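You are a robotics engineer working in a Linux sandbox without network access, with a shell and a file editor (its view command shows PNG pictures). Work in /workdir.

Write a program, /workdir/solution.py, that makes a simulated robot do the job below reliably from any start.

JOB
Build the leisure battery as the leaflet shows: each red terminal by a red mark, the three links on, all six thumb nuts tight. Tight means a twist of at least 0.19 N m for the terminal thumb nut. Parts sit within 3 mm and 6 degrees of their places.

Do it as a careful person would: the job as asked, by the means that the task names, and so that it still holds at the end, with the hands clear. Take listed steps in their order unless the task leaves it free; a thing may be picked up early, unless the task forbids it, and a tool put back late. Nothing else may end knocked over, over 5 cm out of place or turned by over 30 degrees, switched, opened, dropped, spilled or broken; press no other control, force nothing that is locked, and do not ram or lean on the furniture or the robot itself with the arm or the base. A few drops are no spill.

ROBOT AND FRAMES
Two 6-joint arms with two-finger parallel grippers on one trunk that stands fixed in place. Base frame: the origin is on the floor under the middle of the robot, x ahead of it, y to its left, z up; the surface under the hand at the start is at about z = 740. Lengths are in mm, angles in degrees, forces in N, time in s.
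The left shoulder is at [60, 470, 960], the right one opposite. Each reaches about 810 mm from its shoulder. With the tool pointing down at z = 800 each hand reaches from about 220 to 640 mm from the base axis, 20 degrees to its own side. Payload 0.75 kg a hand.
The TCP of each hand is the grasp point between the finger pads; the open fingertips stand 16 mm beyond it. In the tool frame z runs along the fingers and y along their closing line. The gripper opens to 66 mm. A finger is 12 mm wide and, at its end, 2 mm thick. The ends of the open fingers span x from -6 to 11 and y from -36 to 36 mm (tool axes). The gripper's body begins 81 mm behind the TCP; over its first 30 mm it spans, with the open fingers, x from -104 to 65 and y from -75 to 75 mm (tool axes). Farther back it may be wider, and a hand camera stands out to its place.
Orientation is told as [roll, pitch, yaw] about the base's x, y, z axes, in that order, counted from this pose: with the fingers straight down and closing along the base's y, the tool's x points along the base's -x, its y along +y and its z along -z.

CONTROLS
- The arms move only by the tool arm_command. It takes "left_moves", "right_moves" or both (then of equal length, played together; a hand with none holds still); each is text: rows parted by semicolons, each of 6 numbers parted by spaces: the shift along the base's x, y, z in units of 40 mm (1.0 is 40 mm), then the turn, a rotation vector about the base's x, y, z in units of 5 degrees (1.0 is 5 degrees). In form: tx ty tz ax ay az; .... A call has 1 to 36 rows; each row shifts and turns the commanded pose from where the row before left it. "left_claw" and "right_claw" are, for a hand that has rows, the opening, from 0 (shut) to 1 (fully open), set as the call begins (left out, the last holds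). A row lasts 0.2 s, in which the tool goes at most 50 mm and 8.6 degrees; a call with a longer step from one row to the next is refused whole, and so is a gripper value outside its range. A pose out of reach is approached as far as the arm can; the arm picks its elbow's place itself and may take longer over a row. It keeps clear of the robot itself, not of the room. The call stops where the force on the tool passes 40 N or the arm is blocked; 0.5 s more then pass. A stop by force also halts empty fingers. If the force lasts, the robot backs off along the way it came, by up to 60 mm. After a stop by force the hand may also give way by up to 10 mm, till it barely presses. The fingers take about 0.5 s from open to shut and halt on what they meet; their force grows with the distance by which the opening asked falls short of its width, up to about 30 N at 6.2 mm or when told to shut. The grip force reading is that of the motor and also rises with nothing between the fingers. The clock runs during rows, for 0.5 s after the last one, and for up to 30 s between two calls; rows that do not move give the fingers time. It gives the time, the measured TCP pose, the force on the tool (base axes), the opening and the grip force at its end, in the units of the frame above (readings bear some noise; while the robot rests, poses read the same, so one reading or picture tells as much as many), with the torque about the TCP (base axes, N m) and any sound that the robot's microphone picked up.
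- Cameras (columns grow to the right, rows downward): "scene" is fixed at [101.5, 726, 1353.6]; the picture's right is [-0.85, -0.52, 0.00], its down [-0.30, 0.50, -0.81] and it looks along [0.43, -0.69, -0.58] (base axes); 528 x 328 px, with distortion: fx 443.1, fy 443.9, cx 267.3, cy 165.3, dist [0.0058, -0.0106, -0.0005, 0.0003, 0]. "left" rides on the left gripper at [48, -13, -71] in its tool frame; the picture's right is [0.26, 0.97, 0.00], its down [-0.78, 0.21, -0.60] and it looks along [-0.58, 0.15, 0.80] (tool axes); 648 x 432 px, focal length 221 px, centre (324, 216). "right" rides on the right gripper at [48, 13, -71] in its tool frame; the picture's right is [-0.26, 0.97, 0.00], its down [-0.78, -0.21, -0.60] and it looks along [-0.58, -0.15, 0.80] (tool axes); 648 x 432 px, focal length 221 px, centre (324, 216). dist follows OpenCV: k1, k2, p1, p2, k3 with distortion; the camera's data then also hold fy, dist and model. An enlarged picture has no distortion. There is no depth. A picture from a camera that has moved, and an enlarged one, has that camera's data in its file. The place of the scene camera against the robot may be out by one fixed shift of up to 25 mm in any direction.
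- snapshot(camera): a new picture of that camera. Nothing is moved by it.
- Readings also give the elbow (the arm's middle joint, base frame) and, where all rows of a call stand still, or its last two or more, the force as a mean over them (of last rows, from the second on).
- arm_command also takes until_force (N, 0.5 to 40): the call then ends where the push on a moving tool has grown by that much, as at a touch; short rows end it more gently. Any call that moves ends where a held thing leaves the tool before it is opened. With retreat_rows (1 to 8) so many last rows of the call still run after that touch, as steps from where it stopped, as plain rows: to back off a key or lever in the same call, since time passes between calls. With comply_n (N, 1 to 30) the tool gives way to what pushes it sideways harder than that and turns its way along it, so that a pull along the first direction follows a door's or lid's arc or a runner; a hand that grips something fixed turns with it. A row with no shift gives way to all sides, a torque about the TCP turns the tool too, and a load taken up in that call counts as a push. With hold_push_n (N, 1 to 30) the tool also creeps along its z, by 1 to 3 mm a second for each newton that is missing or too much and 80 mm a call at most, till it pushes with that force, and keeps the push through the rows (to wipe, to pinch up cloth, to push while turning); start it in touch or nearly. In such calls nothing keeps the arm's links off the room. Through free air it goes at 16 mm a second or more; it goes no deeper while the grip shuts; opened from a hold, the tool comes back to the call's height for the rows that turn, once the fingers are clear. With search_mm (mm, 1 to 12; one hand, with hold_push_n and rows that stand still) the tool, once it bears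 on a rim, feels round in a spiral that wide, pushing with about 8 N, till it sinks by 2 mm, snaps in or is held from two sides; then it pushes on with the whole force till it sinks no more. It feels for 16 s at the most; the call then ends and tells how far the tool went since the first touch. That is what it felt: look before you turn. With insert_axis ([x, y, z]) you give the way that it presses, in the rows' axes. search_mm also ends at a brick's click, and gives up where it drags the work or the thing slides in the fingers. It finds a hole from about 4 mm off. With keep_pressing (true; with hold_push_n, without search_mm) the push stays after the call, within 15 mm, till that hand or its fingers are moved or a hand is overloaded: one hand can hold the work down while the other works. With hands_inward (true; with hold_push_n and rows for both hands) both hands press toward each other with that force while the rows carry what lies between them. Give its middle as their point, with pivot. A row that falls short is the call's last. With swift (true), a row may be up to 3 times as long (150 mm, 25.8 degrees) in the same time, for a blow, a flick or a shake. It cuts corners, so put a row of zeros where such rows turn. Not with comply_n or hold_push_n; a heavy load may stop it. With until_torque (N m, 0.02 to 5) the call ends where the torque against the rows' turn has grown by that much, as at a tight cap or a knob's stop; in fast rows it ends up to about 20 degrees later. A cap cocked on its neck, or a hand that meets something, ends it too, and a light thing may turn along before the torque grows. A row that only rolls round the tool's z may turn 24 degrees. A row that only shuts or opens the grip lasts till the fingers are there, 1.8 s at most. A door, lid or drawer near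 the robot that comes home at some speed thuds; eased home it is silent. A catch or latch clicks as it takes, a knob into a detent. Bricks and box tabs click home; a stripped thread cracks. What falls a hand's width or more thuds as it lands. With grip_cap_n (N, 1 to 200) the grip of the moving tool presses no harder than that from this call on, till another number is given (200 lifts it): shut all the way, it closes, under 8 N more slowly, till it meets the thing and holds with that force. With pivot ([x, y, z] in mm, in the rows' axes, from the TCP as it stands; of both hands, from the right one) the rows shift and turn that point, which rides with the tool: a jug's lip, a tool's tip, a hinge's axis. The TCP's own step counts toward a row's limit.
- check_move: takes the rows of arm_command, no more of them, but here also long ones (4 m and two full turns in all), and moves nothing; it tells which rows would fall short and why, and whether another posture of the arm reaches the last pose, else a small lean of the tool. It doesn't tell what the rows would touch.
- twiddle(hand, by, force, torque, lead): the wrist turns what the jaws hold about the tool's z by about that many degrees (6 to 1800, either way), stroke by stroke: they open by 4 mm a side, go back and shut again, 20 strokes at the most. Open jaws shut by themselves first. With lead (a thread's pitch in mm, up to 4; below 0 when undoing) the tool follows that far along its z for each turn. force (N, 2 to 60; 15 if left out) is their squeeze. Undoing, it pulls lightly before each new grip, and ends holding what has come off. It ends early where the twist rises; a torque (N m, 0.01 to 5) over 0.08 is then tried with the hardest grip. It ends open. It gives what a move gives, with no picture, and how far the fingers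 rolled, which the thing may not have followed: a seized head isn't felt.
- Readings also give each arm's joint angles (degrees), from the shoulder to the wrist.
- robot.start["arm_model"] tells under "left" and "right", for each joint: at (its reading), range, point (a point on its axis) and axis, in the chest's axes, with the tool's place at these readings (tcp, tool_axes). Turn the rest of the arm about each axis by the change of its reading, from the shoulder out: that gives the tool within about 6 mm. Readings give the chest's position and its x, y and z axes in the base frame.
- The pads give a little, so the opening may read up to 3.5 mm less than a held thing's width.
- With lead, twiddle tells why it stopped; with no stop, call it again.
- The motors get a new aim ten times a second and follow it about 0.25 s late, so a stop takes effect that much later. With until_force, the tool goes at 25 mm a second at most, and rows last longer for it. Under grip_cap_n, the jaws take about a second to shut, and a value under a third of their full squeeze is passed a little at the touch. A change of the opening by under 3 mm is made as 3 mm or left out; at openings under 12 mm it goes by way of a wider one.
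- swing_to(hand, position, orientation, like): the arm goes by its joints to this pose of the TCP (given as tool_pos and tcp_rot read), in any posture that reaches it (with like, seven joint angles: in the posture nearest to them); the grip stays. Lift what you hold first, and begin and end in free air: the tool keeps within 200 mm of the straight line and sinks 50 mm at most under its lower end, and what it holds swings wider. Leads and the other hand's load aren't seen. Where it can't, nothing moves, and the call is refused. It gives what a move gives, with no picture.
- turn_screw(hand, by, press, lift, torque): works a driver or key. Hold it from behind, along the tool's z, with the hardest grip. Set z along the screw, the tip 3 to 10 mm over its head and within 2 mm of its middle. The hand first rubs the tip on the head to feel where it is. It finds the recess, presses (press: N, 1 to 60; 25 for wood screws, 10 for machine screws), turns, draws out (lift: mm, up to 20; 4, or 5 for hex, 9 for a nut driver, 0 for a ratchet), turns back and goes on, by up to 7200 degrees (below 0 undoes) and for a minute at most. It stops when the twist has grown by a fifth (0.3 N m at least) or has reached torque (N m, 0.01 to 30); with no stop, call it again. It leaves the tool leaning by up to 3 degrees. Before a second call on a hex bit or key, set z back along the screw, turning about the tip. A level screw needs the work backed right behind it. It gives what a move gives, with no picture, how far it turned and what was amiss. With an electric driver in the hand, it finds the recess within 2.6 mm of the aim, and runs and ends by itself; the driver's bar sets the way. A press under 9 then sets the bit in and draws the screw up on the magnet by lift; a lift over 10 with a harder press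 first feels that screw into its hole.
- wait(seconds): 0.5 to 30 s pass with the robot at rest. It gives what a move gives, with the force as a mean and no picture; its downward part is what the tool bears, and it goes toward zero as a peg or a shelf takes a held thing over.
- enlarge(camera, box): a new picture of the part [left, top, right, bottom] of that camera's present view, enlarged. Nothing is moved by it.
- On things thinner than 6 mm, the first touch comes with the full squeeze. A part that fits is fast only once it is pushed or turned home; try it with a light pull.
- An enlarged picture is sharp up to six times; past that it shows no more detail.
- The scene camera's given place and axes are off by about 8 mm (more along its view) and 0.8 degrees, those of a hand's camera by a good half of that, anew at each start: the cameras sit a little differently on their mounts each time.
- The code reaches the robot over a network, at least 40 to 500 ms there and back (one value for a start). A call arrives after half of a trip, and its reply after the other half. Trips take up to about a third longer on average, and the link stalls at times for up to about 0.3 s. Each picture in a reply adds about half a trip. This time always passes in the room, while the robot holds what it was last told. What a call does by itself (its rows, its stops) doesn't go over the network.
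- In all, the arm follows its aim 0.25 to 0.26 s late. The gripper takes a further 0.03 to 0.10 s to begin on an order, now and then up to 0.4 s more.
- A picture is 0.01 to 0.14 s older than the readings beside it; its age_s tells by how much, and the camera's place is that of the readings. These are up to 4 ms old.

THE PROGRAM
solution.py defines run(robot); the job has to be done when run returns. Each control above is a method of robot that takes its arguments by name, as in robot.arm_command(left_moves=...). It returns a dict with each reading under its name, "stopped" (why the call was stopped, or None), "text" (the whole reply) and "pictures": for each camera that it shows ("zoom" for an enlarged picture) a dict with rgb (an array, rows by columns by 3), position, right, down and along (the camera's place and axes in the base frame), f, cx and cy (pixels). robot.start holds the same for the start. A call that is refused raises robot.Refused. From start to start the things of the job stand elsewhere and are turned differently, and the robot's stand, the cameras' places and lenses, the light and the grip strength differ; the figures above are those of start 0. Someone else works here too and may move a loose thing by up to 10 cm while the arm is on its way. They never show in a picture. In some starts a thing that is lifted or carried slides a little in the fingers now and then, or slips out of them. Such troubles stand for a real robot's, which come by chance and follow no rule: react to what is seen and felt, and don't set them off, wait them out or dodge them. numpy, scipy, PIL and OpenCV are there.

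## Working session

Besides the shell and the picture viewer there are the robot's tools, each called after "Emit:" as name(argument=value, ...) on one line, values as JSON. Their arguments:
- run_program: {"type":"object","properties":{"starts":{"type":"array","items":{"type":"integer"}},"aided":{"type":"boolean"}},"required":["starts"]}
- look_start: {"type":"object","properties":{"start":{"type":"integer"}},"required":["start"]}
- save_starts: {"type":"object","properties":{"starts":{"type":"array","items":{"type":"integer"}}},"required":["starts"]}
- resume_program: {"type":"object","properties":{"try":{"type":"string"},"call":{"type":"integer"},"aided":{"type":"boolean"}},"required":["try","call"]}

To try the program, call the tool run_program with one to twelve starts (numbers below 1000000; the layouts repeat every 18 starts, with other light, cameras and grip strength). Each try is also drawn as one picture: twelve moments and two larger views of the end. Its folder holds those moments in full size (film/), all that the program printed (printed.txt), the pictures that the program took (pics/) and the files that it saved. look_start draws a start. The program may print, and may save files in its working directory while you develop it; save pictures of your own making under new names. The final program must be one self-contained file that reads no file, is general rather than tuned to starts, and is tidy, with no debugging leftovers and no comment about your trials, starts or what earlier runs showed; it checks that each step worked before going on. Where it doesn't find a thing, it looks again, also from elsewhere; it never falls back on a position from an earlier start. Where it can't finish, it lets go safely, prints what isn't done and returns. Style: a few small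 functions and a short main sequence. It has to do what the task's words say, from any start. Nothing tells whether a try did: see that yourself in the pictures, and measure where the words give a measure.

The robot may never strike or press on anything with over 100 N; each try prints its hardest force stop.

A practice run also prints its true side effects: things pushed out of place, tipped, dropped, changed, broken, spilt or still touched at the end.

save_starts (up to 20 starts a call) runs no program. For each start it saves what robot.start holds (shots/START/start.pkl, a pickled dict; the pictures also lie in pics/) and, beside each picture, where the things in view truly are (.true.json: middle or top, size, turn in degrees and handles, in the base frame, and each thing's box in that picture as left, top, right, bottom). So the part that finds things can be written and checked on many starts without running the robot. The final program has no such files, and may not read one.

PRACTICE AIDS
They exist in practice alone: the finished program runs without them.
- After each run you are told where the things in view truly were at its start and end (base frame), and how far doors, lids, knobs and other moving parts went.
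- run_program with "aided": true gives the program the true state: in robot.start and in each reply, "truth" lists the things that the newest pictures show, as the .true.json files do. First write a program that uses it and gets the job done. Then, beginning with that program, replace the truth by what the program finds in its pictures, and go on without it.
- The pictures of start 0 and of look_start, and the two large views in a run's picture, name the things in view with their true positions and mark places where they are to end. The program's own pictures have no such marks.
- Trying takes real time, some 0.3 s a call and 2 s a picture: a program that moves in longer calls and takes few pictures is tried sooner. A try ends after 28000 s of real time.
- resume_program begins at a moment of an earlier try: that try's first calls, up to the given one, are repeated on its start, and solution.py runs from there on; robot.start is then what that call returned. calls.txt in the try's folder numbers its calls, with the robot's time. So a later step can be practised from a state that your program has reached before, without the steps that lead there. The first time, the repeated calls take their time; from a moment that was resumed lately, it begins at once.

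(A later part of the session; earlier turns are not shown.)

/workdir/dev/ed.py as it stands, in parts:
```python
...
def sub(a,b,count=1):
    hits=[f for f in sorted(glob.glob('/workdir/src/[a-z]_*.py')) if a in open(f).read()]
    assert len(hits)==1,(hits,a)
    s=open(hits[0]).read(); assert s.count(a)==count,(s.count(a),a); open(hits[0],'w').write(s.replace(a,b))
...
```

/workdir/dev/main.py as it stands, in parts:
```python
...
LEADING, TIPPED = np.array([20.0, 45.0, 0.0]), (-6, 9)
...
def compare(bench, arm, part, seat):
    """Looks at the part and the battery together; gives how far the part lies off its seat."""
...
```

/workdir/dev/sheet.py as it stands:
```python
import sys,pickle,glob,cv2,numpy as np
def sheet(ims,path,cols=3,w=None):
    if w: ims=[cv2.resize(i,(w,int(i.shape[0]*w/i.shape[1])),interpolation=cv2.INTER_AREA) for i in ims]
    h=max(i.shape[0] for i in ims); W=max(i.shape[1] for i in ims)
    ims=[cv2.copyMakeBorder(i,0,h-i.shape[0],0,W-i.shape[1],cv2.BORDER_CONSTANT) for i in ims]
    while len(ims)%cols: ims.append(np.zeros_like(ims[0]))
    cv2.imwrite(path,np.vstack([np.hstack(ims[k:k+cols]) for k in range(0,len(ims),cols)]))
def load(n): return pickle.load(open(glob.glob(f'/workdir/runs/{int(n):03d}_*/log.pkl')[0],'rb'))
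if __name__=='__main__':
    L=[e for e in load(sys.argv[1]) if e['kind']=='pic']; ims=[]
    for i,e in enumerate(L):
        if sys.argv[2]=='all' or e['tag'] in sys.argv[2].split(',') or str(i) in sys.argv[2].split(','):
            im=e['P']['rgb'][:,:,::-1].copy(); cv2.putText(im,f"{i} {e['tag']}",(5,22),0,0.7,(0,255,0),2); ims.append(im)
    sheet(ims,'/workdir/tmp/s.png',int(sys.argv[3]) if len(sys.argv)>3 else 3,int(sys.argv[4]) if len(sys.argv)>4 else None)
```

```bash
cd /workdir; cat src/e_hands.py src/f_plan.py
```

```text
# ---------------------------------------------------------------- taking and carrying

TILTS = (0, 15, 25, 35)
CARRY_REACH = 520.0


def hand_points(gap):
    """Points on the outside of the fingers, the gripper's body and the camera, in the tool frame."""
    fingers = [(x, s * (gap / 2 + y), z) for z, xs, thick in
               ((16, (-6, 11), 3), (-10, (-11, 14), 14), (-40, (-22, 0, 21), 32), (-70, (-32, 0, 24), 45))
               for x in xs for y in (0, thick) for s in (1, -1)]
    body = product(np.linspace(-104, 65, 10), np.linspace(-75, 75, 9), (-81, -115))
    return np.array([*fingers, *body, *product((35, 62), (-28, 0, 28), [-63])])


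def depths(heights, points):
    """How deep the points lie in what stands on the table (below zero: by how much they clear it)."""
    return heights[grid_index(points)] + TABLE - points[..., 2]


class Grip:
    """A way to hold a thing. pose is the tool's in the thing's frame: the fingertips at the height tips, the pads
    over the place at; clear is how far the hand has to rise for the fingertips to be over the thing's top."""

    def __init__(self, yaw, tilt, tips, width, opening, clear, at=(0, 0), reach=np.inf):
        pose = spin(z=yaw) @ spin(y=-tilt) @ DOWN
        lowest = apply(pose, [(-3, 0, 16), (9, 0, 16)])[:, 2].min()
        self.pose = frame(np.r_[at - apply(pose, (2.5, 0, 11))[:2], tips - lowest], pose[:3, :3])
        self.width, self.opening, self.clear, self.reach = width, opening, clear, reach
        self.hand, self.awkward = apply(self.pose, hand_points(opening)), tilt + 0.15 * np.hypot(*at)

    def cost(self, arm, pose, heights):
        """How awkward the grip is for that arm on a thing at that pose; infinite where it can't be had."""
        if arm.distance(pose[:3, 3]) > self.reach:
            return np.inf
        tool = pose @ self.pose
        span = max(arm.span(tool), arm.span(shift(z=self.clear + 10) @ tool))
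        depth = depths(heights, apply(pose, self.hand)).max() if span < 590 else np.inf
        if depth > 8:
            return np.inf
        return self.awkward + 8 * max(depth + 6, 0) + max(span - 560, 0) + abs(arm.solve(tool)[5]) / 30


FITTING_GRIPS = {
    "cell": [Grip(yaw, 0, 84.5, 16, 34, 18, reach=CARRY_REACH) for yaw in (90, -90)],
    "link": [Grip(yaw, 0, 2.5, 18, 36, 11) for yaw in (0, 180)],
    "nut": [Grip(yaw, 0, 13.5, 25, 40, 9) for yaw in range(0, 360, 30)]}
MOVING_GRIPS = {
    "case": [Grip(yaw, tilt, 28, 4.8, 32, 20, (x, y))
             for yaw, tilt, x, y in product((90, -90), TILTS, (-64, -18, 28), (-20, 0, 20))]
    + [Grip(yaw, tilt, 28, 13.5, 40, 20, (x, y)) for yaw, tilt, x, y in product((0, 180), TILTS[:3], BAY_X, (-52, 52))],
    "cell": [Grip(yaw, tilt, 45, 40, 66, 57, (0, y)) for yaw, tilt, y in product((90, -90), TILTS, (-25, 0, 25))],
    "lying cell": [Grip(yaw, tilt, 41, 0, 40, 5) for yaw, tilt in product(range(0, 360, 90), TILTS[:2])],
    "link": [Grip(yaw, tilt, 2, 18, 38, 12) for yaw, tilt in product((0, 180), TILTS)]
    + [Grip(yaw, tilt, 4, 16, 36, 10) for yaw, tilt in product((90, -90), TILTS)],
    "nut": [Grip(yaw, tilt, 9, 25, 44, 14) for yaw, tilt in product(range(0, 360, 30), TILTS)]}
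POST = np.array([53.0, 0.0, 19.8])
POST_GRIPS = [Grip(yaw, 0, 15, 16, 21, 27, POST[:2], CARRY_REACH + 20) for yaw in (0, 180)]


def travel(bench, arm, goal, claw=None):
    """Takes the hand to the goal over the top of whatever is in the way, with the other hand out of the way."""
    other = bench.right if arm is bench.left else bench.left
    if min(apart(other.pose, goal), apart(other.pose, arm.pose)) < 340 and other.pose[1, 3] * other.sign < 400:
        bench.park(other)
    points, start = hand_points(max(arm.gap, claw or 0)), arm.pose
    if arm.load:
        points = np.vstack([points, apply(arm.hold, outline(arm.load.shape))])
    heights = bench.terrain([arm.load], 16)[0]
    way = [arm.forward(q + arm.bias) for q in arm.path(arm.joints, goal, 12)]
    top = max(pose[2, 3] + depths(heights, apply(pose, points)).max() for pose in way) + 20
    top = min(max(top, goal[2, 3], min(start[2, 3], goal[2, 3] + 60)), 1060)
    over = [shift(z=max(top - start[2, 3], 0)) @ start, shift(z=top - goal[2, 3]) @ goal]
    if arm.move(*over, claw=claw) or arm.reach(goal, 4, tries=2):
        raise Trouble("the %s arm was stopped on its way" % arm.side)


def outline(shape):
    """Points round the foot of the shape, about 10 mm apart."""
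    corners = Thing(shape, np.eye(4)).corners()[[0, 2, 6, 4]]
    return np.vstack([np.linspace(a, b, int(np.linalg.norm(b - a) / 10) + 2)
                      for a, b in zip(corners, np.roll(corners, 1, 0))])


def locate(bench, arm, thing):
    """Finds the thing in a close picture and levels the arm's bias on it."""
    view = look(arm, thing.corners(22))
    others = [(t.shape, t.pose) for t in bench.things if t is not thing]
    best = track(view, thing.shape, thing.pose, others, 1.5)
    if best.share < 0.8:
        best = (spot(view, thing.shape, thing.pose[:2, 3], 25, others) or [best])[0]
    DBG("locate", best.shape.name, best.share, best.count, (best.pose - thing.pose)[:3, 3], np.degrees(best.pose[:2, 2]), view=view, items=[(best.shape, best.pose)])  #DBG
    turned = (yaw_of(inv(thing.pose) @ best.pose) + thing.shape.turns / 2) % thing.shape.turns - thing.shape.turns / 2
    if best.share < 0.75 or best.count < 25 or abs(turned) > 25:
        raise Trouble("the %s is not where it was" % thing.shape.name)
    if thing.shape in CELLS and max(match(view, shape, best.pose, others)[0] for shape in CELLS) > best.share + 0.03:
        raise Trouble("that is not the %s" % thing.shape.name)
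    level(best)
    bench.note(thing, upright(*best.footing[:2, 3], yaw_of(thing.pose) + turned))


def approach(bench, arm, thing, grip):
    """Brings the open fingers to their place on the thing, aiming by two close pictures. Tells if they got there."""
    travel(bench, arm, shift(z=grip.clear + 25) @ thing.pose @ grip.pose, claw=grip.opening + 16)
    locate(bench, arm, thing)
    arm.reach(shift(z=grip.clear + 5) @ thing.pose @ grip.pose, 2, tries=2, claw=grip.opening)
    locate(bench, arm, thing)
    goal = thing.pose @ grip.pose
    stopped = arm.reach(goal, 1.2, (0, 0, 12), tries=4, step=10)
    if "robot's body" in arm.reply["text"]:
        stopped = arm.grasp(grip.width + 6) or arm.reach(shift(x=2) @ goal, 1.2, (0, 0, 12), tries=3, step=4)
    return not stopped and abs((inv(goal) @ arm.pose)[2, 3]) < 5


def take(bench, arm, thing, grip):
    """Closes the fingers on the thing."""
    stopped = not approach(bench, arm, thing, grip) or arm.grasp(0)
    DBG("grasp", thing.shape.name, arm.gap, arm.squeeze, (inv(thing.pose @ grip.pose) @ arm.pose)[:3, 3])  #DBG
    if stopped or not -4 < arm.gap - grip.width < 3:
        grip.awkward += 10
        raise Trouble("the fingers missed the %s" % thing.shape.name)
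    arm.load, arm.grip, arm.hold, thing.home = thing, grip, inv(arm.pose) @ thing.pose, thing.pose


def pick(bench, arm, thing, grip):
    take(bench, arm, thing, grip)
    arm.move(shift(z=20) @ arm.pose, step=10, weight=float(thing.shape.heavy))


def let_go(arm):
    """Opens the fingers and lifts them clear of what they held."""
    arm.load, arm.weight = None, 0.0
    arm.grasp(arm.grip.opening)
    arm.move(shift(z=arm.grip.clear + 20) @ arm.pose, step=15)


def put(bench, arm, pose):
    """Stands the held thing on the table at that pose."""
    thing = arm.load
    travel(bench, arm, shift(z=20) @ pose @ inv(arm.hold))
    view = look(arm, apply(arm.pose @ arm.hold, 1.5 * outline(thing.shape) + thing.shape.middle))
    held = track(view, thing.shape, view.tool @ arm.hold, lean=6, height=4)
    DBG("put", held.share, held.count, (inv(arm.hold) @ inv(view.tool) @ held.pose)[:3, 3], lean_of(held.pose), view=view, items=[(held.shape, held.pose)])  #DBG
    if held.sure:
        arm.hold = inv(view.tool) @ held.pose
    arm.move(shift(z=5) @ pose @ inv(arm.hold), step=8)
    arm.move(shift(z=-4) @ pose @ inv(arm.hold), step=4, weight=0.0)
    bench.note(thing, pose)
    let_go(arm)


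def shove(bench, arm, thing, grip, way):
    """Slides a thing that is too wide for the fingers by pressing on its top."""
    approach(bench, arm, thing, grip)
    beyond = way * (1 + 10 / np.linalg.norm(way))
    arm.play([STILL] * 3 + arm.rows([shift(*beyond) @ arm.pose], 4), hold_push_n=12)
    arm.move(shift(z=30) @ arm.pose)


def drag(bench, arm, thing, grip, way):
    """Slides the thing over the table by that way."""
    goal = shift(*way) @ thing.pose
    take(bench, arm, thing, grip)
    for _ in range(4):
        arm.move(goal @ inv(arm.hold), step=8)
        DBG("drag", (arm.pose @ arm.hold - goal)[:3, 3], arm.gap, np.array(arm.reply[arm.side + "_contact_force"]))  #DBG
        if apart(arm.pose @ arm.hold, goal) < 8:
            break
    reached = arm.pose @ arm.hold
    bench.note(thing, upright(*reached[:2, 3], yaw_of(reached)))
    let_go(arm)
    locate(bench, arm, thing)


# ---------------------------------------------------------------- making room and bringing things within reach

HANDOVER = np.array([340.0, -10.0])


def ranked_grips(arms, grips, pose, heights):
    """The arms and grips that can take a thing at that pose, as (cost, arm, grip), the handiest first."""
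    options = [(grip.cost(arm, pose, heights), arm, grip) for arm in arms for grip in grips]
    return sorted((o for o in options if o[0] < np.inf), key=lambda o: o[0])


def too_far(bench, thing, pose, limit=CARRY_REACH):
    """Whether the left arm could not bear a cell at the thing's place, or over one of its bays."""
    places = [(x, 0, 0) for x in BAY_X] if thing is bench.case else [(0, 0, 0)]
    return thing.shape.heavy and bench.left.distance(apply(pose, places)).max() > limit


def free_places(bench, thing, reserved):
    """Poses on the usable table where the thing has room all round, the nearest first."""
    free = bench.usable & ~reserved & (bench.terrain([thing], 10)[0] < 0)
    room, edge = ndimage.distance_transform_edt(free) * GRID, outline(thing.shape)
    places = CORNER + np.argwhere(room[::3, ::3] > 10 + abs(edge[:, :2]).max(0).min()) * 3 * GRID
    for place in sorted(places, key=lambda p: np.linalg.norm(p - thing.pose[:2, 3])):
        for turned in [0] if thing.shape is NUT else (0, 30, -30, 60, -60, 90):
            pose = upright(*place, yaw_of(thing.pose) + turned)
            if room[grid_index(apply(pose, edge))].min() > 10 and not too_far(bench, thing, pose, CARRY_REACH - 12):
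                yield pose


def plan_carry(bench, thing, reserved=np.False_, for_fitting=False):
    """The arm, grip and free place with which to set the thing aside or, for fitting, near the left arm."""
    kind, heights = thing.shape.kind, bench.terrain([thing], 12)[0]
    grips = (FITTING_GRIPS if thing.shape.heavy else MOVING_GRIPS).get(kind, ())
    options = ranked_grips(bench.arms, grips, thing.pose, bench.terrain([thing])[0])[:10]
    least, best = np.inf, None
    for pose in free_places(bench, thing, reserved) if options else ():
        total, reach = apart(pose, thing.pose) / 30, bench.left.distance(pose[:3, 3])
        if total + options[0][0] + 8 > least:
            break
        if for_fitting and reach > 640:
            continue
        cost, arm, grip = min(((c + g.cost(a, pose, heights), a, g) for c, a, g in options), key=lambda o: o[0])
        if for_fitting and total + cost < least:
            total += min(reach / 5, *(g.cost(bench.left, pose, heights) for g in FITTING_GRIPS[kind]))
        if total + cost < least:
            least, best = total + cost, (arm, thing, grip, pose)
    return best


def carry(bench, arm, thing, grip, pose):
    DBG("carry", thing.shape.name, arm.side, grip.awkward, thing.pose[:2, 3], pose[:2, 3])  #DBG
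    pick(bench, arm, thing, grip)
    put(bench, arm, pose)


def plan_clearing(bench, blockers, swept):
    """How to carry each of the things out of the swept area, or None if they don't all find a place."""
    plans, poses = [], [thing.pose for thing in blockers]
    for thing in blockers:
        plans.append(plan_carry(bench, thing, ndimage.binary_dilation(swept, iterations=3)))
        thing.pose = plans[-1][3] if plans[-1] else thing.pose
    for thing, pose in zip(blockers, poses):
        thing.pose = pose
    return plans if all(plans) else None


def slides(bench, thing, suits):
    """Straight slides that bring the thing to a pose that suits, as (cost, things in the way, area swept, slide)."""
    heights, owners = bench.terrain([thing], 15)
    edge, start = apply(thing.pose, outline(thing.shape)), covered(thing.corners(18))
    grips = MOVING_GRIPS.get(thing.shape.name) or MOVING_GRIPS[thing.shape.kind]
    options = ranked_grips(bench.arms, grips, thing.pose, bench.terrain([thing])[0])
    for way in np.mgrid[-306:150:12.0, -150:360:12.0, 0:1].reshape(3, -1).T:
        goal = shift(*way) @ thing.pose
        if not bench.usable[grid_index(edge + way)].all() or not suits(bench, thing, goal, heights):
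            continue
        for cost, arm, grip in [o for o in options[:8] if o[1].span(shift(z=o[2].clear) @ goal @ o[2].pose) < 580][:3]:
            steps = np.linspace(0 * way, way, int(np.linalg.norm(way) / 14) + 2)[1:, None]
            points = np.vstack([edge, apply(thing.pose, grip.hand)]) + steps
            met = points[(depths(heights, points) > -5) & ~start[grid_index(points)]]
            blockers = [bench.things[k] if k >= 0 else None for k in np.unique(owners[grid_index(met)])]
            if all(t in bench.loose() and t is not bench.case and not too_far(bench, t, t.pose) for t in blockers):
                crowding = max(130 - np.linalg.norm((edge + way)[:, :2] - HANDOVER, axis=1).min(), 0)
                cost += np.linalg.norm(way) / 2 + 100 * len(blockers) + (crowding if thing is bench.case else 0)
                yield cost, blockers, covered(points[points[..., 2] < TABLE + 110]), (arm, thing, grip, way)


def clear_a_way(bench, things, suits):
    """Picks the best slide for one of the things and carries off what is in its way. Gives that slide."""
    ways = sorted((way for thing in things for way in slides(bench, thing, suits)), key=lambda way: way[0])
    for _, blockers, swept, slide in ways[:600:3]:
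        clearing = plan_clearing(bench, blockers, swept)
        if clearing is not None:
            DBG("gather", slide[1].shape.name, slide[0].side, slide[2].awkward, slide[2].width, slide[3][:2], len(clearing))  #DBG
            for plan in clearing:
                carry(bench, *plan)
            return slide
    raise Trouble("there is no way to slide the %s" % things[0].shape.name)


def within_reach(bench, thing, pose, _):
    return too_far(bench, thing, pose, CARRY_REACH - 110) and not too_far(bench, thing, pose, CARRY_REACH - 18)


def gather(bench):
    """Hands over or slides the case and the cells that stand too far from the left arm."""
    for _ in range(10):
        far = [t for t in bench.loose() if too_far(bench, t, t.pose)]
        if not far:
            return
        plan = next(filter(None, (plan_carry(bench, thing) for thing in far)), None)
        if plan:
            carry(bench, *plan)
        else:
            drag(bench, *clear_a_way(bench, far, within_reach))
    raise Trouble("the case or a cell stays out of reach")


def stand_up(bench, arm, cell, grip):
    """Raises a lying cell by its post, held so lightly that it swivels, and tips it onto its foot."""
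    take(bench, arm, cell, grip)
    arm.grasp(arm.gap - 2.4)
    start = inv(cell.pose) @ arm.pose
    arc = [(3 + 93 * np.cos(a), 0, 93 * np.sin(a)) for a in np.radians([58, 70, 82, 93, 103])]
    arm.move(*(cell.pose @ shift(*(place - POST)) @ start for place in arc), step=6, weight=0.5)
    DBG("raised", arm.gap, arm.squeeze, (inv(cell.pose) @ arm.pose)[:3, 3], np.array(arm.reply[arm.side + "_contact_force"]))  #DBG
    arm.move(cell.pose @ shift(*(arc[-1] - POST)) @ shift(z=-3) @ start, step=3, weight=0.0)
    let_go(arm)


def post_grips(bench, _, pose, heights):
    return ranked_grips(bench.arms, POST_GRIPS, pose, heights)


def set_right(bench, kind):
    """Sets the fallen things of that kind on their feet again."""
    for _ in range(5):
        fallen = next((t for t in bench.things if t.shape in FALLEN and t.shape.kind == kind), None)
        if fallen is None:
            return
        options = post_grips(bench, fallen, fallen.pose, bench.terrain([fallen], 0)[0])
        if options:
            stand_up(bench, options[0][1], fallen, options[0][2])
        else:
            shove(bench, *clear_a_way(bench, [fallen], post_grips))
        bench.survey()


def fetch(bench, shape, seat):
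    """Has the left hand pick up a part of that shape. Gives the seat, turned as suits the wrist."""
    arm = bench.left
    seats = [seat @ spin(z=turned) for turned in range(0, 360, max(shape.turns, 10))]
    for _ in range(3):
        parts, options = [t for t in bench.loose() if t.shape is shape], []
        if not parts:
            raise Trouble("no loose %s is to be seen" % shape.name)
        for part in parts:
            for cost, _, grip in ranked_grips([arm], FITTING_GRIPS[shape.kind], part.pose, bench.terrain([part])[0]):
                for tool, turned in ((bench.case.pose @ s @ grip.pose, s) for s in seats):
                    if arm.span(tool) < 590 and cost < 60:
                        roll = arm.solve(tool)[5]
                        options.append((cost + abs(roll + 160 if shape is NUT else roll) / 20, part, grip, turned))
        if options:
            cost, part, grip, turned = min(options, key=lambda option: option[0])
            DBG("fetch", part.shape.name, cost, part.pose[:2, 3])  #DBG
            pick(bench, arm, part, grip)
            return turned
        plans = (plan_carry(bench, t, for_fitting=True) for t in sorted(parts, key=lambda t: arm.distance(t.pose[:3, 3])))
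        plan = next(filter(None, plans), None)
        if plan:
            carry(bench, *plan)
    raise Trouble("the left hand gets no hold on a %s" % shape.name)
```

```bash
cd /workdir; cat src/g_build.py; cat dev/exp_dip.py dev/stub.py dev/dp.sh dev/ov.py dev/mk.py dev/ed.py
```

```text
# ---------------------------------------------------------------- building

TIGHT, WRIST_FRICTION = 0.19, 0.05
NUT_TURNS, WRIST_RANGE = 6.0, 165.0
LEADING, TIPPED = np.array([20.0, 45.0, 0.0]), (-6, 9)
DIP = (((-3.5, -4, -3.5), TIPPED, 2.2), ((-3.5, 3, -4.5), TIPPED, 1.5), ((-3, 3, -7), TIPPED, 4.5),
       ((2, 3, -8), TIPPED, 4), ((1, 3, -13), (-6, 0), 0), ((1, 2, -21), (0, 0), 0))


def compare(bench, arm, part, seat):
    """Looks at the part and the battery together; gives how far the part lies off its seat."""
    case = bench.case
    if arm.load:
        part.pose = arm.pose @ arm.hold
    below = RIM - FLOOR if part.shape.heavy else 0
    around = apply(case.pose @ seat, list(product((-75, 75), (-55, 55), [below])))
    view = look(arm, np.vstack([apply(part.pose, part.shape.edges[:, :3]), around]))
    battery = track(view, bench.battery(part), case.pose, [(part.shape, part.pose)])
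    guess = view.tool @ arm.hold if arm.load else battery.pose @ inv(case.pose) @ part.pose
    seen = track(view, part.shape, guess, [(battery.shape, battery.pose)], lean=4 if arm.load else 1, height=4)
    error = inv(battery.pose @ seat) @ seen.pose
    DBG("compare", seen.share, seen.count, battery.share, battery.count, "err", error[:3, 3], turn_of(error[:3, :3]), "case", (battery.pose - case.pose)[:3, 3], "hold", (inv(view.tool) @ seen.pose)[:3, 3], view=view, items=[(seen.shape, seen.pose), (battery.shape, battery.pose)])  #DBG
    if battery.share < 0.65 or battery.count < 40:
        raise Trouble("the case is not where it was")
    if seen.share < 0.6:
        raise Trouble("the %s is not as it should be" % part.shape.name)
    arm.hold = inv(view.tool) @ seen.pose
    level(battery)
    bench.note(case, battery.footing)
    part.pose = case.pose @ seat @ error
    return apply(error, part.shape.middle) - part.shape.middle


def holding(bench, arm, seat, offset):
    """The tool's pose that has the held part off its seat by that offset, given in the case's axes."""
    return bench.case.pose @ frame(seat[:3, 3]) @ offset @ frame(rotation=seat[:3, :3]) @ inv(arm.hold)


def offset_from(bench, arm, seat):
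    """Where the foot of the held part lies from its seat, in the case's axes."""
    return (inv(bench.case.pose) @ arm.pose @ arm.hold)[:3, 3] - seat[:3, 3]


def lower(bench, arm, seat, end, step, patience=3):
    """Creeps down towards that height over the seat, righting the aim at each step, until the part bears."""
    stalls, height = 0, offset_from(bench, arm, seat)[2]
    while height > end and stalls < patience:
        if arm.move(holding(bench, arm, seat, shift(z=height - step)), step=step):
            break
        before, height = height, offset_from(bench, arm, seat)[2]
        stalls = stalls + 1 if before - height < 1 else 0
        DBG("lower", offset_from(bench, arm, seat), np.array(arm.reply[arm.side + "_contact_force"]))  #DBG


def over_bay(bench, arm, seat, x, y, z, tipped=(0, 0)):
    """The tool's pose that has the held cell's leading corner so far off its corner of the bay's mouth."""
    tipping = shift(*LEADING) @ spin(*tipped) @ shift(*-LEADING)
    return holding(bench, arm, seat, shift(x, y, RIM - FLOOR + z) @ tipping)


def dip(bench, arm, seat):
    """Hangs the tipped cell's low corner into the bay, brings it up against one wall, lets it down onto the rim,
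    slides it to the other wall and rights the cell there. Tells if it went in."""
    corner = apply(arm.hold, LEADING @ seat[:3, :3])

    def place():
        return apply(inv(bench.case.pose) @ arm.pose, corner) - seat[:3, 3] - LEADING - (0, 0, RIM - FLOOR)
    arm.reach(over_bay(bench, arm, seat, -3.5, -5, 4, TIPPED), 1.5, corner, step=8, tries=2)
    DBG("high", place(), np.array(arm.reply[arm.side + "_contact_force"]))  #DBG
    for (x, y, z), tipped, depth in DIP:
        for _ in range(3):
            arm.move(over_bay(bench, arm, seat, x, y, min(z, place()[2] - 0.5), tipped), step=3)
            DBG("slide" if place()[2] < -depth else "again", place(), np.array(arm.reply[arm.side + "_contact_force"]))  #DBG
            if place()[2] < -depth:
                break
        else:
            return False
    return offset_from(bench, arm, seat)[2] < RIM - FLOOR - 12


def insert_cell(bench, arm, seat):
    """Lets the held cell down into its bay, lifting it out and aiming anew when it catches."""
    cell = arm.load
    travel(bench, arm, over_bay(bench, arm, seat, 18, 0, 22))
    for attempt in range(6):
        compare(bench, arm, cell, seat)
        arm.reach(over_bay(bench, arm, seat, 0, -4, 10, TIPPED), 2, arm.hold[:3, 3], step=10, tries=2)
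        compare(bench, arm, cell, seat)
        if dip(bench, arm, seat):
            lower(bench, arm, seat, -3, 6, 2)
            if compare(bench, arm, cell, seat)[2] < 2.5:
                DBG("RESULT cell", attempt)  #DBG
                return
        arm.reach(over_bay(bench, arm, seat, 3, 0, 16), 4, step=8, tries=3)
    raise Trouble("the %s does not go into its bay" % cell.shape.name)


def set_on_studs(bench, arm, seat):
    """Lowers the held link or nut onto its studs, lifting it and aiming anew when it lands on their tips."""
    part = arm.load
    start, end, low_enough = (16, -3, 7.5) if part.shape is NUT else (18, 0.5, 3.5)
    travel(bench, arm, holding(bench, arm, seat, shift(z=start + 12)))
    for attempt in range(10):
        compare(bench, arm, part, seat)
        arm.reach(holding(bench, arm, seat, shift(z=start)), 1.5, arm.hold[:3, 3], step=10, tries=2)
        compare(bench, arm, part, seat)
        lower(bench, arm, seat, end, 2.3)
        error = compare(bench, arm, part, seat)
        if error[2] < low_enough and np.hypot(*error[:2]) < 2.8:
            DBG("RESULT", part.shape.name, attempt, error)  #DBG
            return
        arm.reach(holding(bench, arm, seat, shift(z=start + 4)), 3, step=6, tries=3)
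    raise Trouble("the %s does not go onto its stud" % part.shape.name)


def regrip(bench, arm, nut):
    """Lets go of the nut, turns the wrist back above it and comes down round it again. Gives the nut's height."""
    def over(height):
        place = apply(bench.case.pose @ nut.seat, (0, 0, height + 16))
        return upright(*place[:2], yaw_of(arm.pose @ DOWN), place[2]) @ DOWN @ shift(-2.5)
    arm.load = None
    arm.grasp(37)
    arm.roll(-WRIST_RANGE, first=arm.rows([over(33)], 8))
    height = compare(bench, arm, nut, nut.seat)[2]
    arm.move(over(height + 26), step=10)
    arm.reach(over(height + 15.5), 1.3, (0, 0, 12), tries=3, step=6)
    return height


def snug(arm):
    """Turns on by a few degrees at a time until the twist is well over what is asked. Gives the twist felt."""
    felt = [0.0, 0.0]
    while len(felt) < 10 and min(felt[-2:]) < 0.3 and max(felt) < 0.4 and arm.joints[5] < 168 and arm.gap > 22:
        arm.roll(arm.joints[5] + 3)
        felt.append(arm.twist)
    DBG("snug", np.array(felt[2:]) * 100, arm.gap)  #DBG
    return max(np.mean(sorted(felt)[-2:]), max(felt) - 0.08) - WRIST_FRICTION


def tighten(bench, arm, nut):
    """Runs the nut down stroke by stroke, slowly near the end, until it is low and the twist shows it tight."""
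    turns, height = 0.0, NUT_TURNS
    if not arm.load:
        travel(bench, arm, shift(z=25) @ nut.pose @ arm.grip.pose, claw=37)
    for stroke in range(16):
        if stroke or not arm.load:
            height = regrip(bench, arm, nut)
        before, near_end = arm.joints[5], turns > NUT_TURNS - 1.4 or height < 0.3
        stopped = arm.roll(WRIST_RANGE, 10.5 if near_end else 24, [STILL] * 2, claw=0, until_torque=0.15)
        turns += (arm.joints[5] - before) / 360
        DBG("stroke", stroke, height, turns, arm.gap, arm.twist, (inv(bench.case.pose @ nut.seat) @ arm.pose)[:3, 3])  #DBG
        if stopped and snug(arm) > TIGHT:
            DBG("RESULT tight", turns)  #DBG
            return let_go(arm)
    raise Trouble("the nut does not come tight")


def install(bench, shape, seat):
    """Puts a part of that shape on that seat, unless one is there, and checks that it sits."""
    arm = bench.left
    part = next((t for t in bench.seated() if t.shape is shape and apart(t.seat, seat) < 1), None)
    if part is None:
        set_right(bench, shape.kind)
        gather(bench)
        seat = fetch(bench, shape, seat)
        part = arm.load
        (insert_cell if shape.heavy else set_on_studs)(bench, arm, seat)
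        part.seat = seat
    if shape is NUT:
        tighten(bench, arm, part)
    elif arm.load:
        let_go(arm)
    else:
        travel(bench, arm, shift(z=50) @ part.pose @ arm.grip.pose, claw=50)
    error = compare(bench, arm, part, part.seat)
    if abs(error).max() > 3:
        raise Trouble("the %s does not sit right" % shape.name)


def free_hands(bench):
    """Stands what a hand still holds back where it was taken from, and opens both hands."""
    for arm in bench.arms:
        if arm.load and arm.load.seat is None and arm.load is not bench.case:
            arm.move(shift(z=25) @ arm.pose, step=8)
            put(bench, arm, arm.load.home)
        arm.load, arm.weight = None, 0.0
        if arm.pose[2, 3] < 950:
            arm.grasp(max(arm.gap + 12, 34))


STEPS = ([(shape, shift(x, 0, FLOOR) @ spin(z=90 - 90 * side))
          for shape, x, side in zip((MINUS_CELL, LINK_CELL, LINK_CELL, PLUS_CELL), BAY_X, STUD_SIDE)]
         + [(LINK, shift(BAY_X[bay] + 23, STUD_Y * STUD_SIDE[bay], WASHER)) for bay in range(3)]
         + [(NUT, shift(BAY_X[bay + k], STUD_Y * STUD_SIDE[bay], WASHER + 2.5)) for bay in range(3) for k in (0, 1)])


def run(robot):
    robot = TAP(robot)  #DBG
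    bench, steps = Bench(robot), list(STEPS)
    for _ in range(6):
        try:
            free_hands(bench)
            bench.survey()
            while steps:
                install(bench, *steps[0])
                steps.pop(0)
                DBG("DONE", len(steps), max(a.reply["t"] for a in bench.arms), save=bench)  #DBG
            break
        except (Trouble, robot.Refused) as trouble:
            print("Looking again:", trouble)
            DBG("TROUBLE", len(steps), trouble)  #DBG
    with suppress(Trouble, robot.Refused):
        free_hands(bench)
    for arm in bench.arms:
        bench.park(arm, 66)
    print("Not done: " + ", ".join(shape.name for shape, _ in steps) if steps else "The battery is built.")
import sys; sys.path[:0]=['/workdir/dev']
import main
from main import *
from dbg import DBG,TAP
import dbg
def load_state(B,path):
    import pickle
    BY={s.name:s for s in (CASE,*CELLS,LINK,NUT,*FALLEN)}
    S=pickle.load(open(path,'rb'))
    for a,d in zip(B.arms,S['arms']): a.__dict__.update(d); a.calibrated=True
    B.things=[]
    for name,pose,home,seat in S['things']:
        t=Thing(BY[name],pose); t.home,t.seat=home,seat; B.things.append(t)
    B.case=B.things[0]; B.bare,B.usable,B.surveys=S['bare'],S['usable'],S['surveys']
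def trial(robot,state,n=10,noise=1.2,variants=None):
    robot=TAP(robot); B=Bench(robot); load_state(B,state); arm=B.left; dbg.STATE['pics']=False
    shape,seat=STEPS[len(B.seated())]
    seat=fetch(B,shape,seat); cell=arm.load; rng=np.random.default_rng(1); variants=variants or [(TIPPED,DIP)]; out=[[] for v in variants]
    travel(B,arm,over_bay(B,arm,seat,18,0,22))
    for k in range(n*len(variants)):
        main.TIPPED,main.DIP=variants[k%len(variants)]
        compare(B,arm,cell,seat)
        arm.reach(over_bay(B,arm,seat,0,-4,10,main.TIPPED),2,arm.hold[:3,3],step=10,tries=2)
        compare(B,arm,cell,seat)
        e=rng.normal(0,noise,2); DBG('NOISE',k%len(variants),e); keep=B.case.pose; B.case.pose=keep@shift(*e)
        ok=dip(B,arm,seat); out[k%len(variants)].append(int(ok)); B.case.pose=keep
        arm.move(shift(z=20)@arm.pose,step=8)
        arm.reach(over_bay(B,arm,seat,3,0,16),4,step=8,tries=3)
    print(out)
T=(-6,9); A=((-3.5,-4,-3.5),T,2.2),((-3.5,3,-4.5),T,1.5),((-3,3,-7),T,4.5),((2,3,-8),T,4)
U=(-9,9)
VAR=[(T,A+(((1,3,-13),(-6,0),0),((1,2,-21),(0,0),0))),(T,A+(((1.5,2,-20),(0,0),0),)),
 (U,(((-3.5,-6,-3.5),U,2.2),((-3,-6,-7),U,4.5),((2,-6,-8),U,4),((1,-6,-10),(-9,0),0),((0.5,3,-11),(-9,0),0),((0.5,2,-21),(0,0),0)))]
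import sys; sys.path[:0]=['/workdir/dev']
from main import *
grep -E "NOISE|high|slide|again" /workdir/runs/$1*/dbg.txt | sed 's/\] \[.*/]/' | awk '/NOISE/{printf "\n"} {$1=""; printf "%s",$0}' | sed 's/slide//g; s/  */ /g; s/NOISE//; s/again /!/g'
"""ov.py RUN[_start] from to [cols] [width] [pattern]"""
import sys,glob,cv2,os
from sheet import sheet
a=sys.argv; r=a[1].split('_'); d=glob.glob('/workdir/runs/%03d_start%s'%(int(r[0]),r[1] if len(r)>1 else '*'))[0] if a[1]!='re' else '/workdir/tmp/re'
F=[f for f in sorted(glob.glob(d+'/ov/*.jpg')) if int(a[2])<=int(os.path.basename(f)[:4])<=int(a[3]) and (len(a)<7 or any(p in f for p in a[6].split(',')))]
sheet([cv2.imread(f) for f in F[:20]],'/workdir/tmp/s.png',int(a[4]) if len(a)>4 else 3,int(a[5]) if len(a)>5 else None); print(len(F))
import glob,sys
src="".join(open(f).read() for f in sorted(glob.glob('/workdir/src/[a-z]_*.py')))
open('/workdir/dev/main.py','w').write(src.replace("TABLE = 740.0","from dbg import DBG, TAP\nTABLE = 740.0",1))
open('/workdir/dev/final.py','w').write("".join(l for l in src.splitlines(True) if not l.rstrip().endswith('#DBG')))
import glob
def sub(a,b,count=1):
    hits=[f for f in sorted(glob.glob('/workdir/src/[a-z]_*.py')) if a in open(f).read()]
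    assert len(hits)==1,(hits,a)
    s=open(hits[0]).read(); assert s.count(a)==count,(s.count(a),a); open(hits[0],'w').write(s.replace(a,b))
def func(name,new):
    """replaces a top-level function or a method"""
    import re
    for f in sorted(glob.glob('/workdir/src/[a-z]_*.py')):
        L=open(f).read().split('\n')
        ind=len(new)-len(new.lstrip(' '))
        for i,l in enumerate(L):
            if re.match(r' {%d}(def|class) %s\b'%(ind,name),l):
                j=i+1
                while j<len(L) and (not L[j].strip() or len(L[j])-len(L[j].lstrip())>ind): j+=1
                while not L[j-1].strip(): j-=1
                L[i:j]=new.rstrip('\n').split('\n'); open(f,'w').write('\n'.join(L)); return
    raise KeyError(name)
```

```bash
cd /workdir/dev; python3 - <<'E'
from ed import *
sub("((2, 3, -8), TIPPED, 4), ((1, 3, -13), (-6, 0), 0), ((1, 2, -21), (0, 0), 0))","((2, 3, -8), TIPPED, 4), ((1.5, 2, -20), (0, 0), 0))")
sub("    for attempt in range(6):\n        compare(bench, arm, cell, seat)","    for attempt in range(10):\n        compare(bench, arm, cell, seat)")
E
python3 mk.py; cd ..; grep -nE "TROUBLE|DONE|STOP|RESULT" runs/038_start108/dbg.txt | cut -c1-200; grep -nE "compare" runs/038_start108/dbg.txt | head -20 | cut -c1-220
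```

```text
51:82 TROUBLE 13 the case is not where it was
54:89 STOP left [544.4 357.1 834.6] stopped in row 1 (left hand): the force on the tool passed its limit at 40 N (the readings
82:147 TROUBLE 13 the case is not where it was
122:221 TROUBLE 13 the case is not where it was
155:289 TROUBLE 13 the case is not where it was
184:353 TROUBLE 13 the case is not where it was
219:423 TROUBLE 13 the case is not where it was
34:67 compare 0.92 88 1.00 54 err [17.5  2.  56.4] [0.2 0.3 0.4] case [ 1.2 -1.1  1. ] hold [ 0.2  0.7 99.7]
37:70 compare 0.94 86 0.98 52 err [ 1.5 -6.9 56.7] [-5.   8.9  0. ] case [-0.1  0.2  0.6] hold [ 0.5  0.8 99.6]
50:82 compare 0.92 85 0.96 24 err [-0.6 -0.3 -0.1] [ 0.2  0.2 -0.1] case [ 0.3 -0.9 -0.6] hold [-1.2  1.2 99.4]
65:132 compare 0.91 87 0.98 56 err [13.1  0.7 59.6] [ 0.5  0.2 -0.3] case [1.6 0.1 1.2] hold [  1.3  -0.2 100.7]
67:134 compare 0.91 89 1.00 41 err [ 0.9 -4.6 55.5] [-4.5  8.6 -0.1] case [-0.2 -0.2  0.1] hold [  1.6  -0.1 100.6]
81:147 compare 0.95 76 0.88 26 err [  4.9  -1.4 -10. ] [ 0.9 -0.   0.7] case [-4.7 -1.3  9.7] hold [-1.7  0.4 96.2]
94:196 compare 0.92 89 0.98 55 err [20.   0.2 58. ] [0.7 0.2 0.4] case [1.5 0.5 1.1] hold [ 1.3 -0.1 99.9]
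97:199 compare 0.93 89 0.98 47 err [ 0.4 -6.9 56.7] [-4.5  8.9 -0.2] case [-0.3 -0.1  0.2] hold [ 1.5 -0.1 99.8]
105:206 compare 0.91 91 1.00 46 err [ 3.8 -0.6 50.5] [1.5 0.7 1.4] case [ 0.5  0.  -0. ] hold [ -1.1   1.3 100. ]
108:209 compare 0.93 90 1.00 53 err [-1.5 -6.8 56.1] [-4.4  8.7 -0.1] case [-0.7  0.2  0.1] hold [ -0.9   1.1 100. ]
121:221 compare 0.90 90 0.85 26 err [-0.7 -0.3 -0.3] [ 0.2 -0.  -0. ] case [ 0.5 -0.9 -0.5] hold [-2.3  1.6 99.5]
138:274 compare 0.96 82 1.00 67 err [19.2  1.  60.5] [0.4 0.2 0.7] case [1.4 0.6 1.2] hold [-5.4  0.4 98. ]
141:277 compare 0.96 82 0.88 64 err [-1.3 -4.6 52.5] [-4.5  9.3  0.2] case [-0.3 -0.1  0.4] hold [-5.3  0.4 97.9]
154:289 compare 0.96 68 0.92 36 err [ 0.3 -0.2 -0.3] [ 0.   0.1 -0.2] case [ 0.2 -0.3 -0.6] hold [-8.9  0.9 96.9]
167:338 compare 0.92 88 1.00 49 err [19.1 -0.7 56.2] [ 0.5  0.1 -0. ] case [1.7 0.7 0.8] hold [  0.2   0.1 100.8]
170:341 compare 0.92 89 0.98 50 err [ 1.5 -6.1 56.1] [-4.7  8.8  0.1] case [-0.5 -0.3  0.4] hold [  0.5   0.1 100.7]
183:353 compare 0.94 82 1.00 24 err [-0.8 -0.4 -0.1] [ 0.1  0.1 -0. ] case [ 0.2 -0.3 -0.5] hold [-1.3  0.5 98. ]
200:406 compare 0.94 87 1.00 59 err [16.2  0.4 59.7] [ 0.6  0.3 -0.2] case [1.5 0.4 1.4] hold [ -1.3  -0.5 100.7]
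203:409 compare 0.94 86 1.00 50 err [ 1.2 -6.6 54.9] [-4.7  8.6 -0.2] case [-0.3 -0.1 -0.2] hold [ -1.   -0.5 100.6]
218:423 compare 0.95 74 1.00 30 err [-0.5 -0.4 -0.2] [ 0.1  0.1 -0.1] case [ 0.3 -0.5 -0. ] hold [-4.   0.2 96.4]
```

```bash
cd /workdir; python3 dev/ov.py 38_108 66 83 2 640 compare; ls runs/038_start108/ov | head -40
```

```text
3
0028_map.jpg
0028_state.pkl
0031_locate.jpg
0033_locate.jpg
0040_locate.jpg
0043_locate.jpg
0045_locate.jpg
0054_locate.jpg
0058_locate.jpg
0060_locate.jpg
0067_compare.jpg
0070_compare.jpg
0082_compare.jpg
0086_put.jpg
0120_map.jpg
0120_state.pkl
0123_locate.jpg
0125_locate.jpg
0132_compare.jpg
0134_compare.jpg
0147_compare.jpg
0151_put.jpg
0185_map.jpg
0185_state.pkl
0188_locate.jpg
0190_locate.jpg
0196_compare.jpg
0199_compare.jpg
0206_compare.jpg
0209_compare.jpg
0221_compare.jpg
0226_put.jpg
0260_map.jpg
0260_state.pkl
0263_locate.jpg
0265_locate.jpg
0274_compare.jpg
0277_compare.jpg
0289_compare.jpg
0293_put.jpg
```

View /workdir/tmp/s.png

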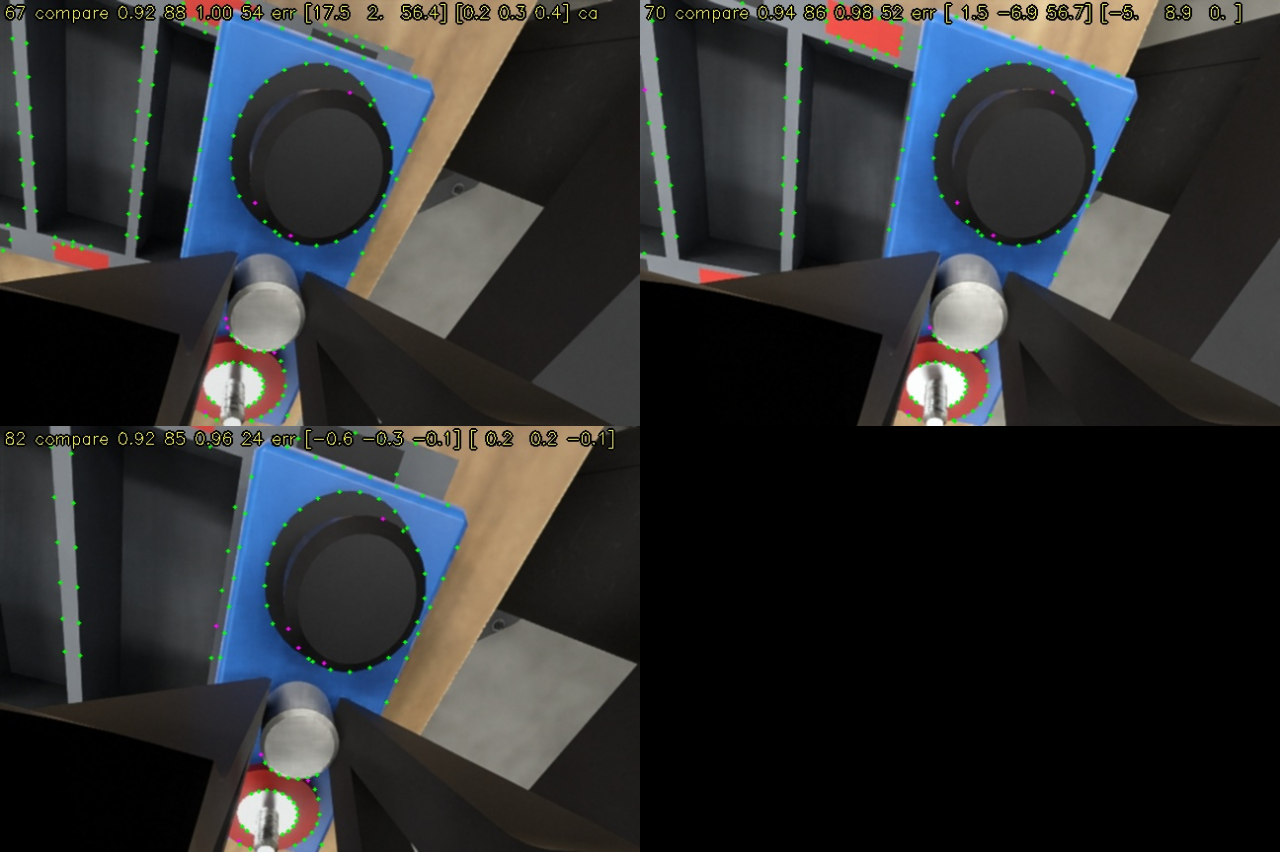

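```bash
cd /workdir; for s in 102 103 109 110; do echo == $s; grep -nE -B2 "TROUBLE" runs/038_start$s/dbg.txt | cut -c1-200; done; grep STOP runs/038_start109/dbg.txt | cut -c1-120
```

```text
== 102
423-516 lower [ 1.5  1.  -2.6] [-4.1  3.6 29.6]
424-517 compare 0.32 44 0.81 121 err [-1.7  0.6 -4.1] [0.5 2.6 0.7] case [0.4 0.9 0.2] hold [-1.5 -0.8 30.3]
425:517 TROUBLE 6 the nut is not as it should be
--
587-778 lower [ 1.   0.5 -3.4] [ 2.4 -2.8 18.8]
588-779 compare 0.38 42 0.82 128 err [-5.5  4.2 -2.7] [-0.5 -0.2  0.4] case [ 0.4 -0.3  0.1] hold [ 5.9 -3.  30.1]
589:779 TROUBLE 4 the nut is not as it should be
--
681-940 lower [ 0.8  0.3 -3. ] [ 2.4 -3.4 18.4]
682-941 compare 0.41 41 0.90 141 err [5.8 2.8 2. ] [-0.3  1.9  0.2] case [0.4 0.1 0. ] hold [ 6.4 -2.9 22.1]
683:941 TROUBLE 3 the nut is not as it should be
== 103
482-658 reach left [-2.8 -1.7  5.1] [ 0.2 -0.9 -0.9] [ 0.1  0.5  0.3  0.6  0.  -1. ]
483-659 STOP left [420.3 248.5 894.2] stopped in row 3 (left hand): the held thing left the tool; the commanded pose is now the 
484:659 TROUBLE 4 the nut slipped out of the fingers
--
509-761 reach left [ 2.3 -0.1 -1.7] [0.2 0.4 0.2] [-0.1 -0.1 -0.2  0.1 -0.1  0.1]
510-762 compare 0.54 46 0.81 186 err [-4.3  1.8 15.6] [-0.   2.8 -0.1] case [ 0.  -0.2  0.1] hold [ 4.  -3.4 33. ]
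511:762 TROUBLE 4 the nut is not as it should be
--
527-853 reach left [ 1.   2.9 -0. ] [-0.3  0.1  0.6] [-0.2 -0.  -0.  -0.4  0.   0.6]
528-854 compare 0.45 44 0.80 182 err [-0.3  6.  19.4] [-0.1 -1.  -0.6] case [ 0.4 -0.2 -0.1] hold [ 6.4 -0.8 27. ]
529:854 TROUBLE 4 the nut is not as it should be
--
543-943 reach left [ 1.1  0.7 -0.4] [-0.1  0.2  0.1] [-0.1 -0.  -0.1 -0.2 -0.1  0.1]
544-944 compare 0.50 44 0.80 184 err [-1.5  5.4 18.9] [ 0.5 -0.9 -0.2] case [ 0.2 -0.3 -0.1] hold [ 6.3 -0.1 27.3]
545:944 TROUBLE 4 the nut is not as it should be
--
547-948 put 0.44 48 [ 2.  -3.7 -0.4] 1.44
548-949 STOP left [284.6 -61.9 775.5] stopped in row 3 (left hand): the held thing left the tool; the commanded pose is now the 
549:949 TROUBLE 4 the nut slipped out of the fingers
--
564-1033 reach left [ 2.4  0.9 -0.7] [ 0.1  0.4 -0.1] [-0.2 -0.  -0.2 -0.1 -0.2 -0.3]
565-1034 compare 0.42 48 0.83 182 err [-2.4  6.4 17.7] [-1.2 -0.2  0.1] case [ 0.   0.1 -0.3] hold [ 9.7 -0.6 30.5]
566:1034 TROUBLE 4 the nut is not as it should be
== 109
460-599 lower [-0.8  3.1 10.8] [  1.4  -2.9 -21.4]
461-600 STOP left [475.7 179.2 892.4] stopped in row 3 (left hand): the held thing left the tool; the commanded pose is now the 
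462:600 TROUBLE 4 the nut slipped out of the fingers
--
754-1044 compare 1.00 60 0.92 236 err [-0.2 -0.4  0.8] [ 0.5  1.1 -0.5] case [ 1.2  1.  -0.2] hold [ 2.9 -1.3 67.8]
755-1044 DONE 1 1552.10
756:1044 TROUBLE 1 no loose nut is to be seen
757-1112 survey 3 40 case 457 219 72; [ 1.1 -0.1  0.1 -2.9 -0.9  0.6] [-0.6 -0.1 -0.2  2.1 -0.8 -0.5]
758:1112 TROUBLE 1 no loose nut is to be seen
759-1178 survey 4 40 case 457 219 72; [ 1.1 -0.1  0.1 -2.9 -0.9  0.6] [-0.6 -0.1 -0.2  2.1 -0.8 -0.5]
760:1178 TROUBLE 1 no loose nut is to be seen
761-1244 survey 5 40 case 458 219 72; [ 1.1 -0.1  0.1 -2.9 -0.9  0.6] [-0.6 -0.1 -0.2  2.1 -0.8 -0.5]
762:1244 TROUBLE 1 no loose nut is to be seen
763-1310 survey 6 40 case 457 219 72; [ 1.1 -0.1  0.1 -2.9 -0.9  0.6] [-0.6 -0.1 -0.2  2.1 -0.8 -0.5]
764:1310 TROUBLE 1 no loose nut is to be seen
== 110
448-558 reach right [5.3 1.1 5.3] [-0.4  0.6 -0.1] [-0.1  0.2  0.8  0.4 -0.3 -0.4]
449-558 grasp nut 43.50 0.00 [5.1 1.  5.3]
450:558 TROUBLE 5 the fingers missed the nut
--
527-695 grasp nut 23.80 31.40 [ 0.7 -0.1  1.4]
528-697 STOP right [ 378.3 -189.5  783.9] stopped in row 6 (right hand): the held thing left the tool; the commanded pose is now the
529:697 TROUBLE 4 the nut slipped out of the fingers
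153 STOP left [467.5 223.1 843.5] stopped in row 1 (left hand): the force on the tool passed its limit at 41 N (the read
421 STOP left [405.5 143.8 866.9] stopped in row 21 (left hand): the torque grew by the amount asked; the commanded pose
525 STOP left [418.7 186.  865.5] stopped in row 21 (left hand): the torque grew by the amount asked; the commanded pose
600 STOP left [475.7 179.2 892.4] stopped in row 3 (left hand): the held thing left the tool; the commanded pose is now 
712 STOP left [475.5 168.4 878.1] stopped in row 3 (left hand): the force on the tool passed its limit at 43 N (the read
722 STOP left [476.9 166.8 878.5] stopped in row 3 (left hand): the force on the tool passed its limit at 47 N (the read
732 STOP left [472.1 169.8 878.3] stopped in row 3 (left hand): the force on the tool passed its limit at 41 N (the read
739 STOP left [471.3 170.4 878.3] stopped in row 3 (left hand): the force on the tool passed its limit at 40 N (the read
745 STOP left [475.4 165.5 879.4] stopped in row 3 (left hand): the force on the tool passed its limit at 40 N (the read
756 STOP left [470.8 161.6 874.5] stopped in row 3 (left hand): the force on the tool passed its limit at 42 N (the read
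779 STOP left [472.5 172.  865.2] stopped in row 2 (left hand): the force on the tool passed its limit at 43 N (the read
793 STOP left [471.  169.3 851.3] stopped in row 5 (left hand): the torque grew by the amount asked; the commanded pose 
841 STOP left [469.4 171.7 871.8] stopped in row 19 (left hand): the torque grew by the amount asked; the commanded pose
934 STOP left [487.4 210.5 864.4] stopped in row 22 (left hand): the torque grew by the amount asked; the commanded pose
1037 STOP left [434.6 231.1 865.6] stopped in row 23 (left hand): the torque grew by the amount asked; the commanded pos
```

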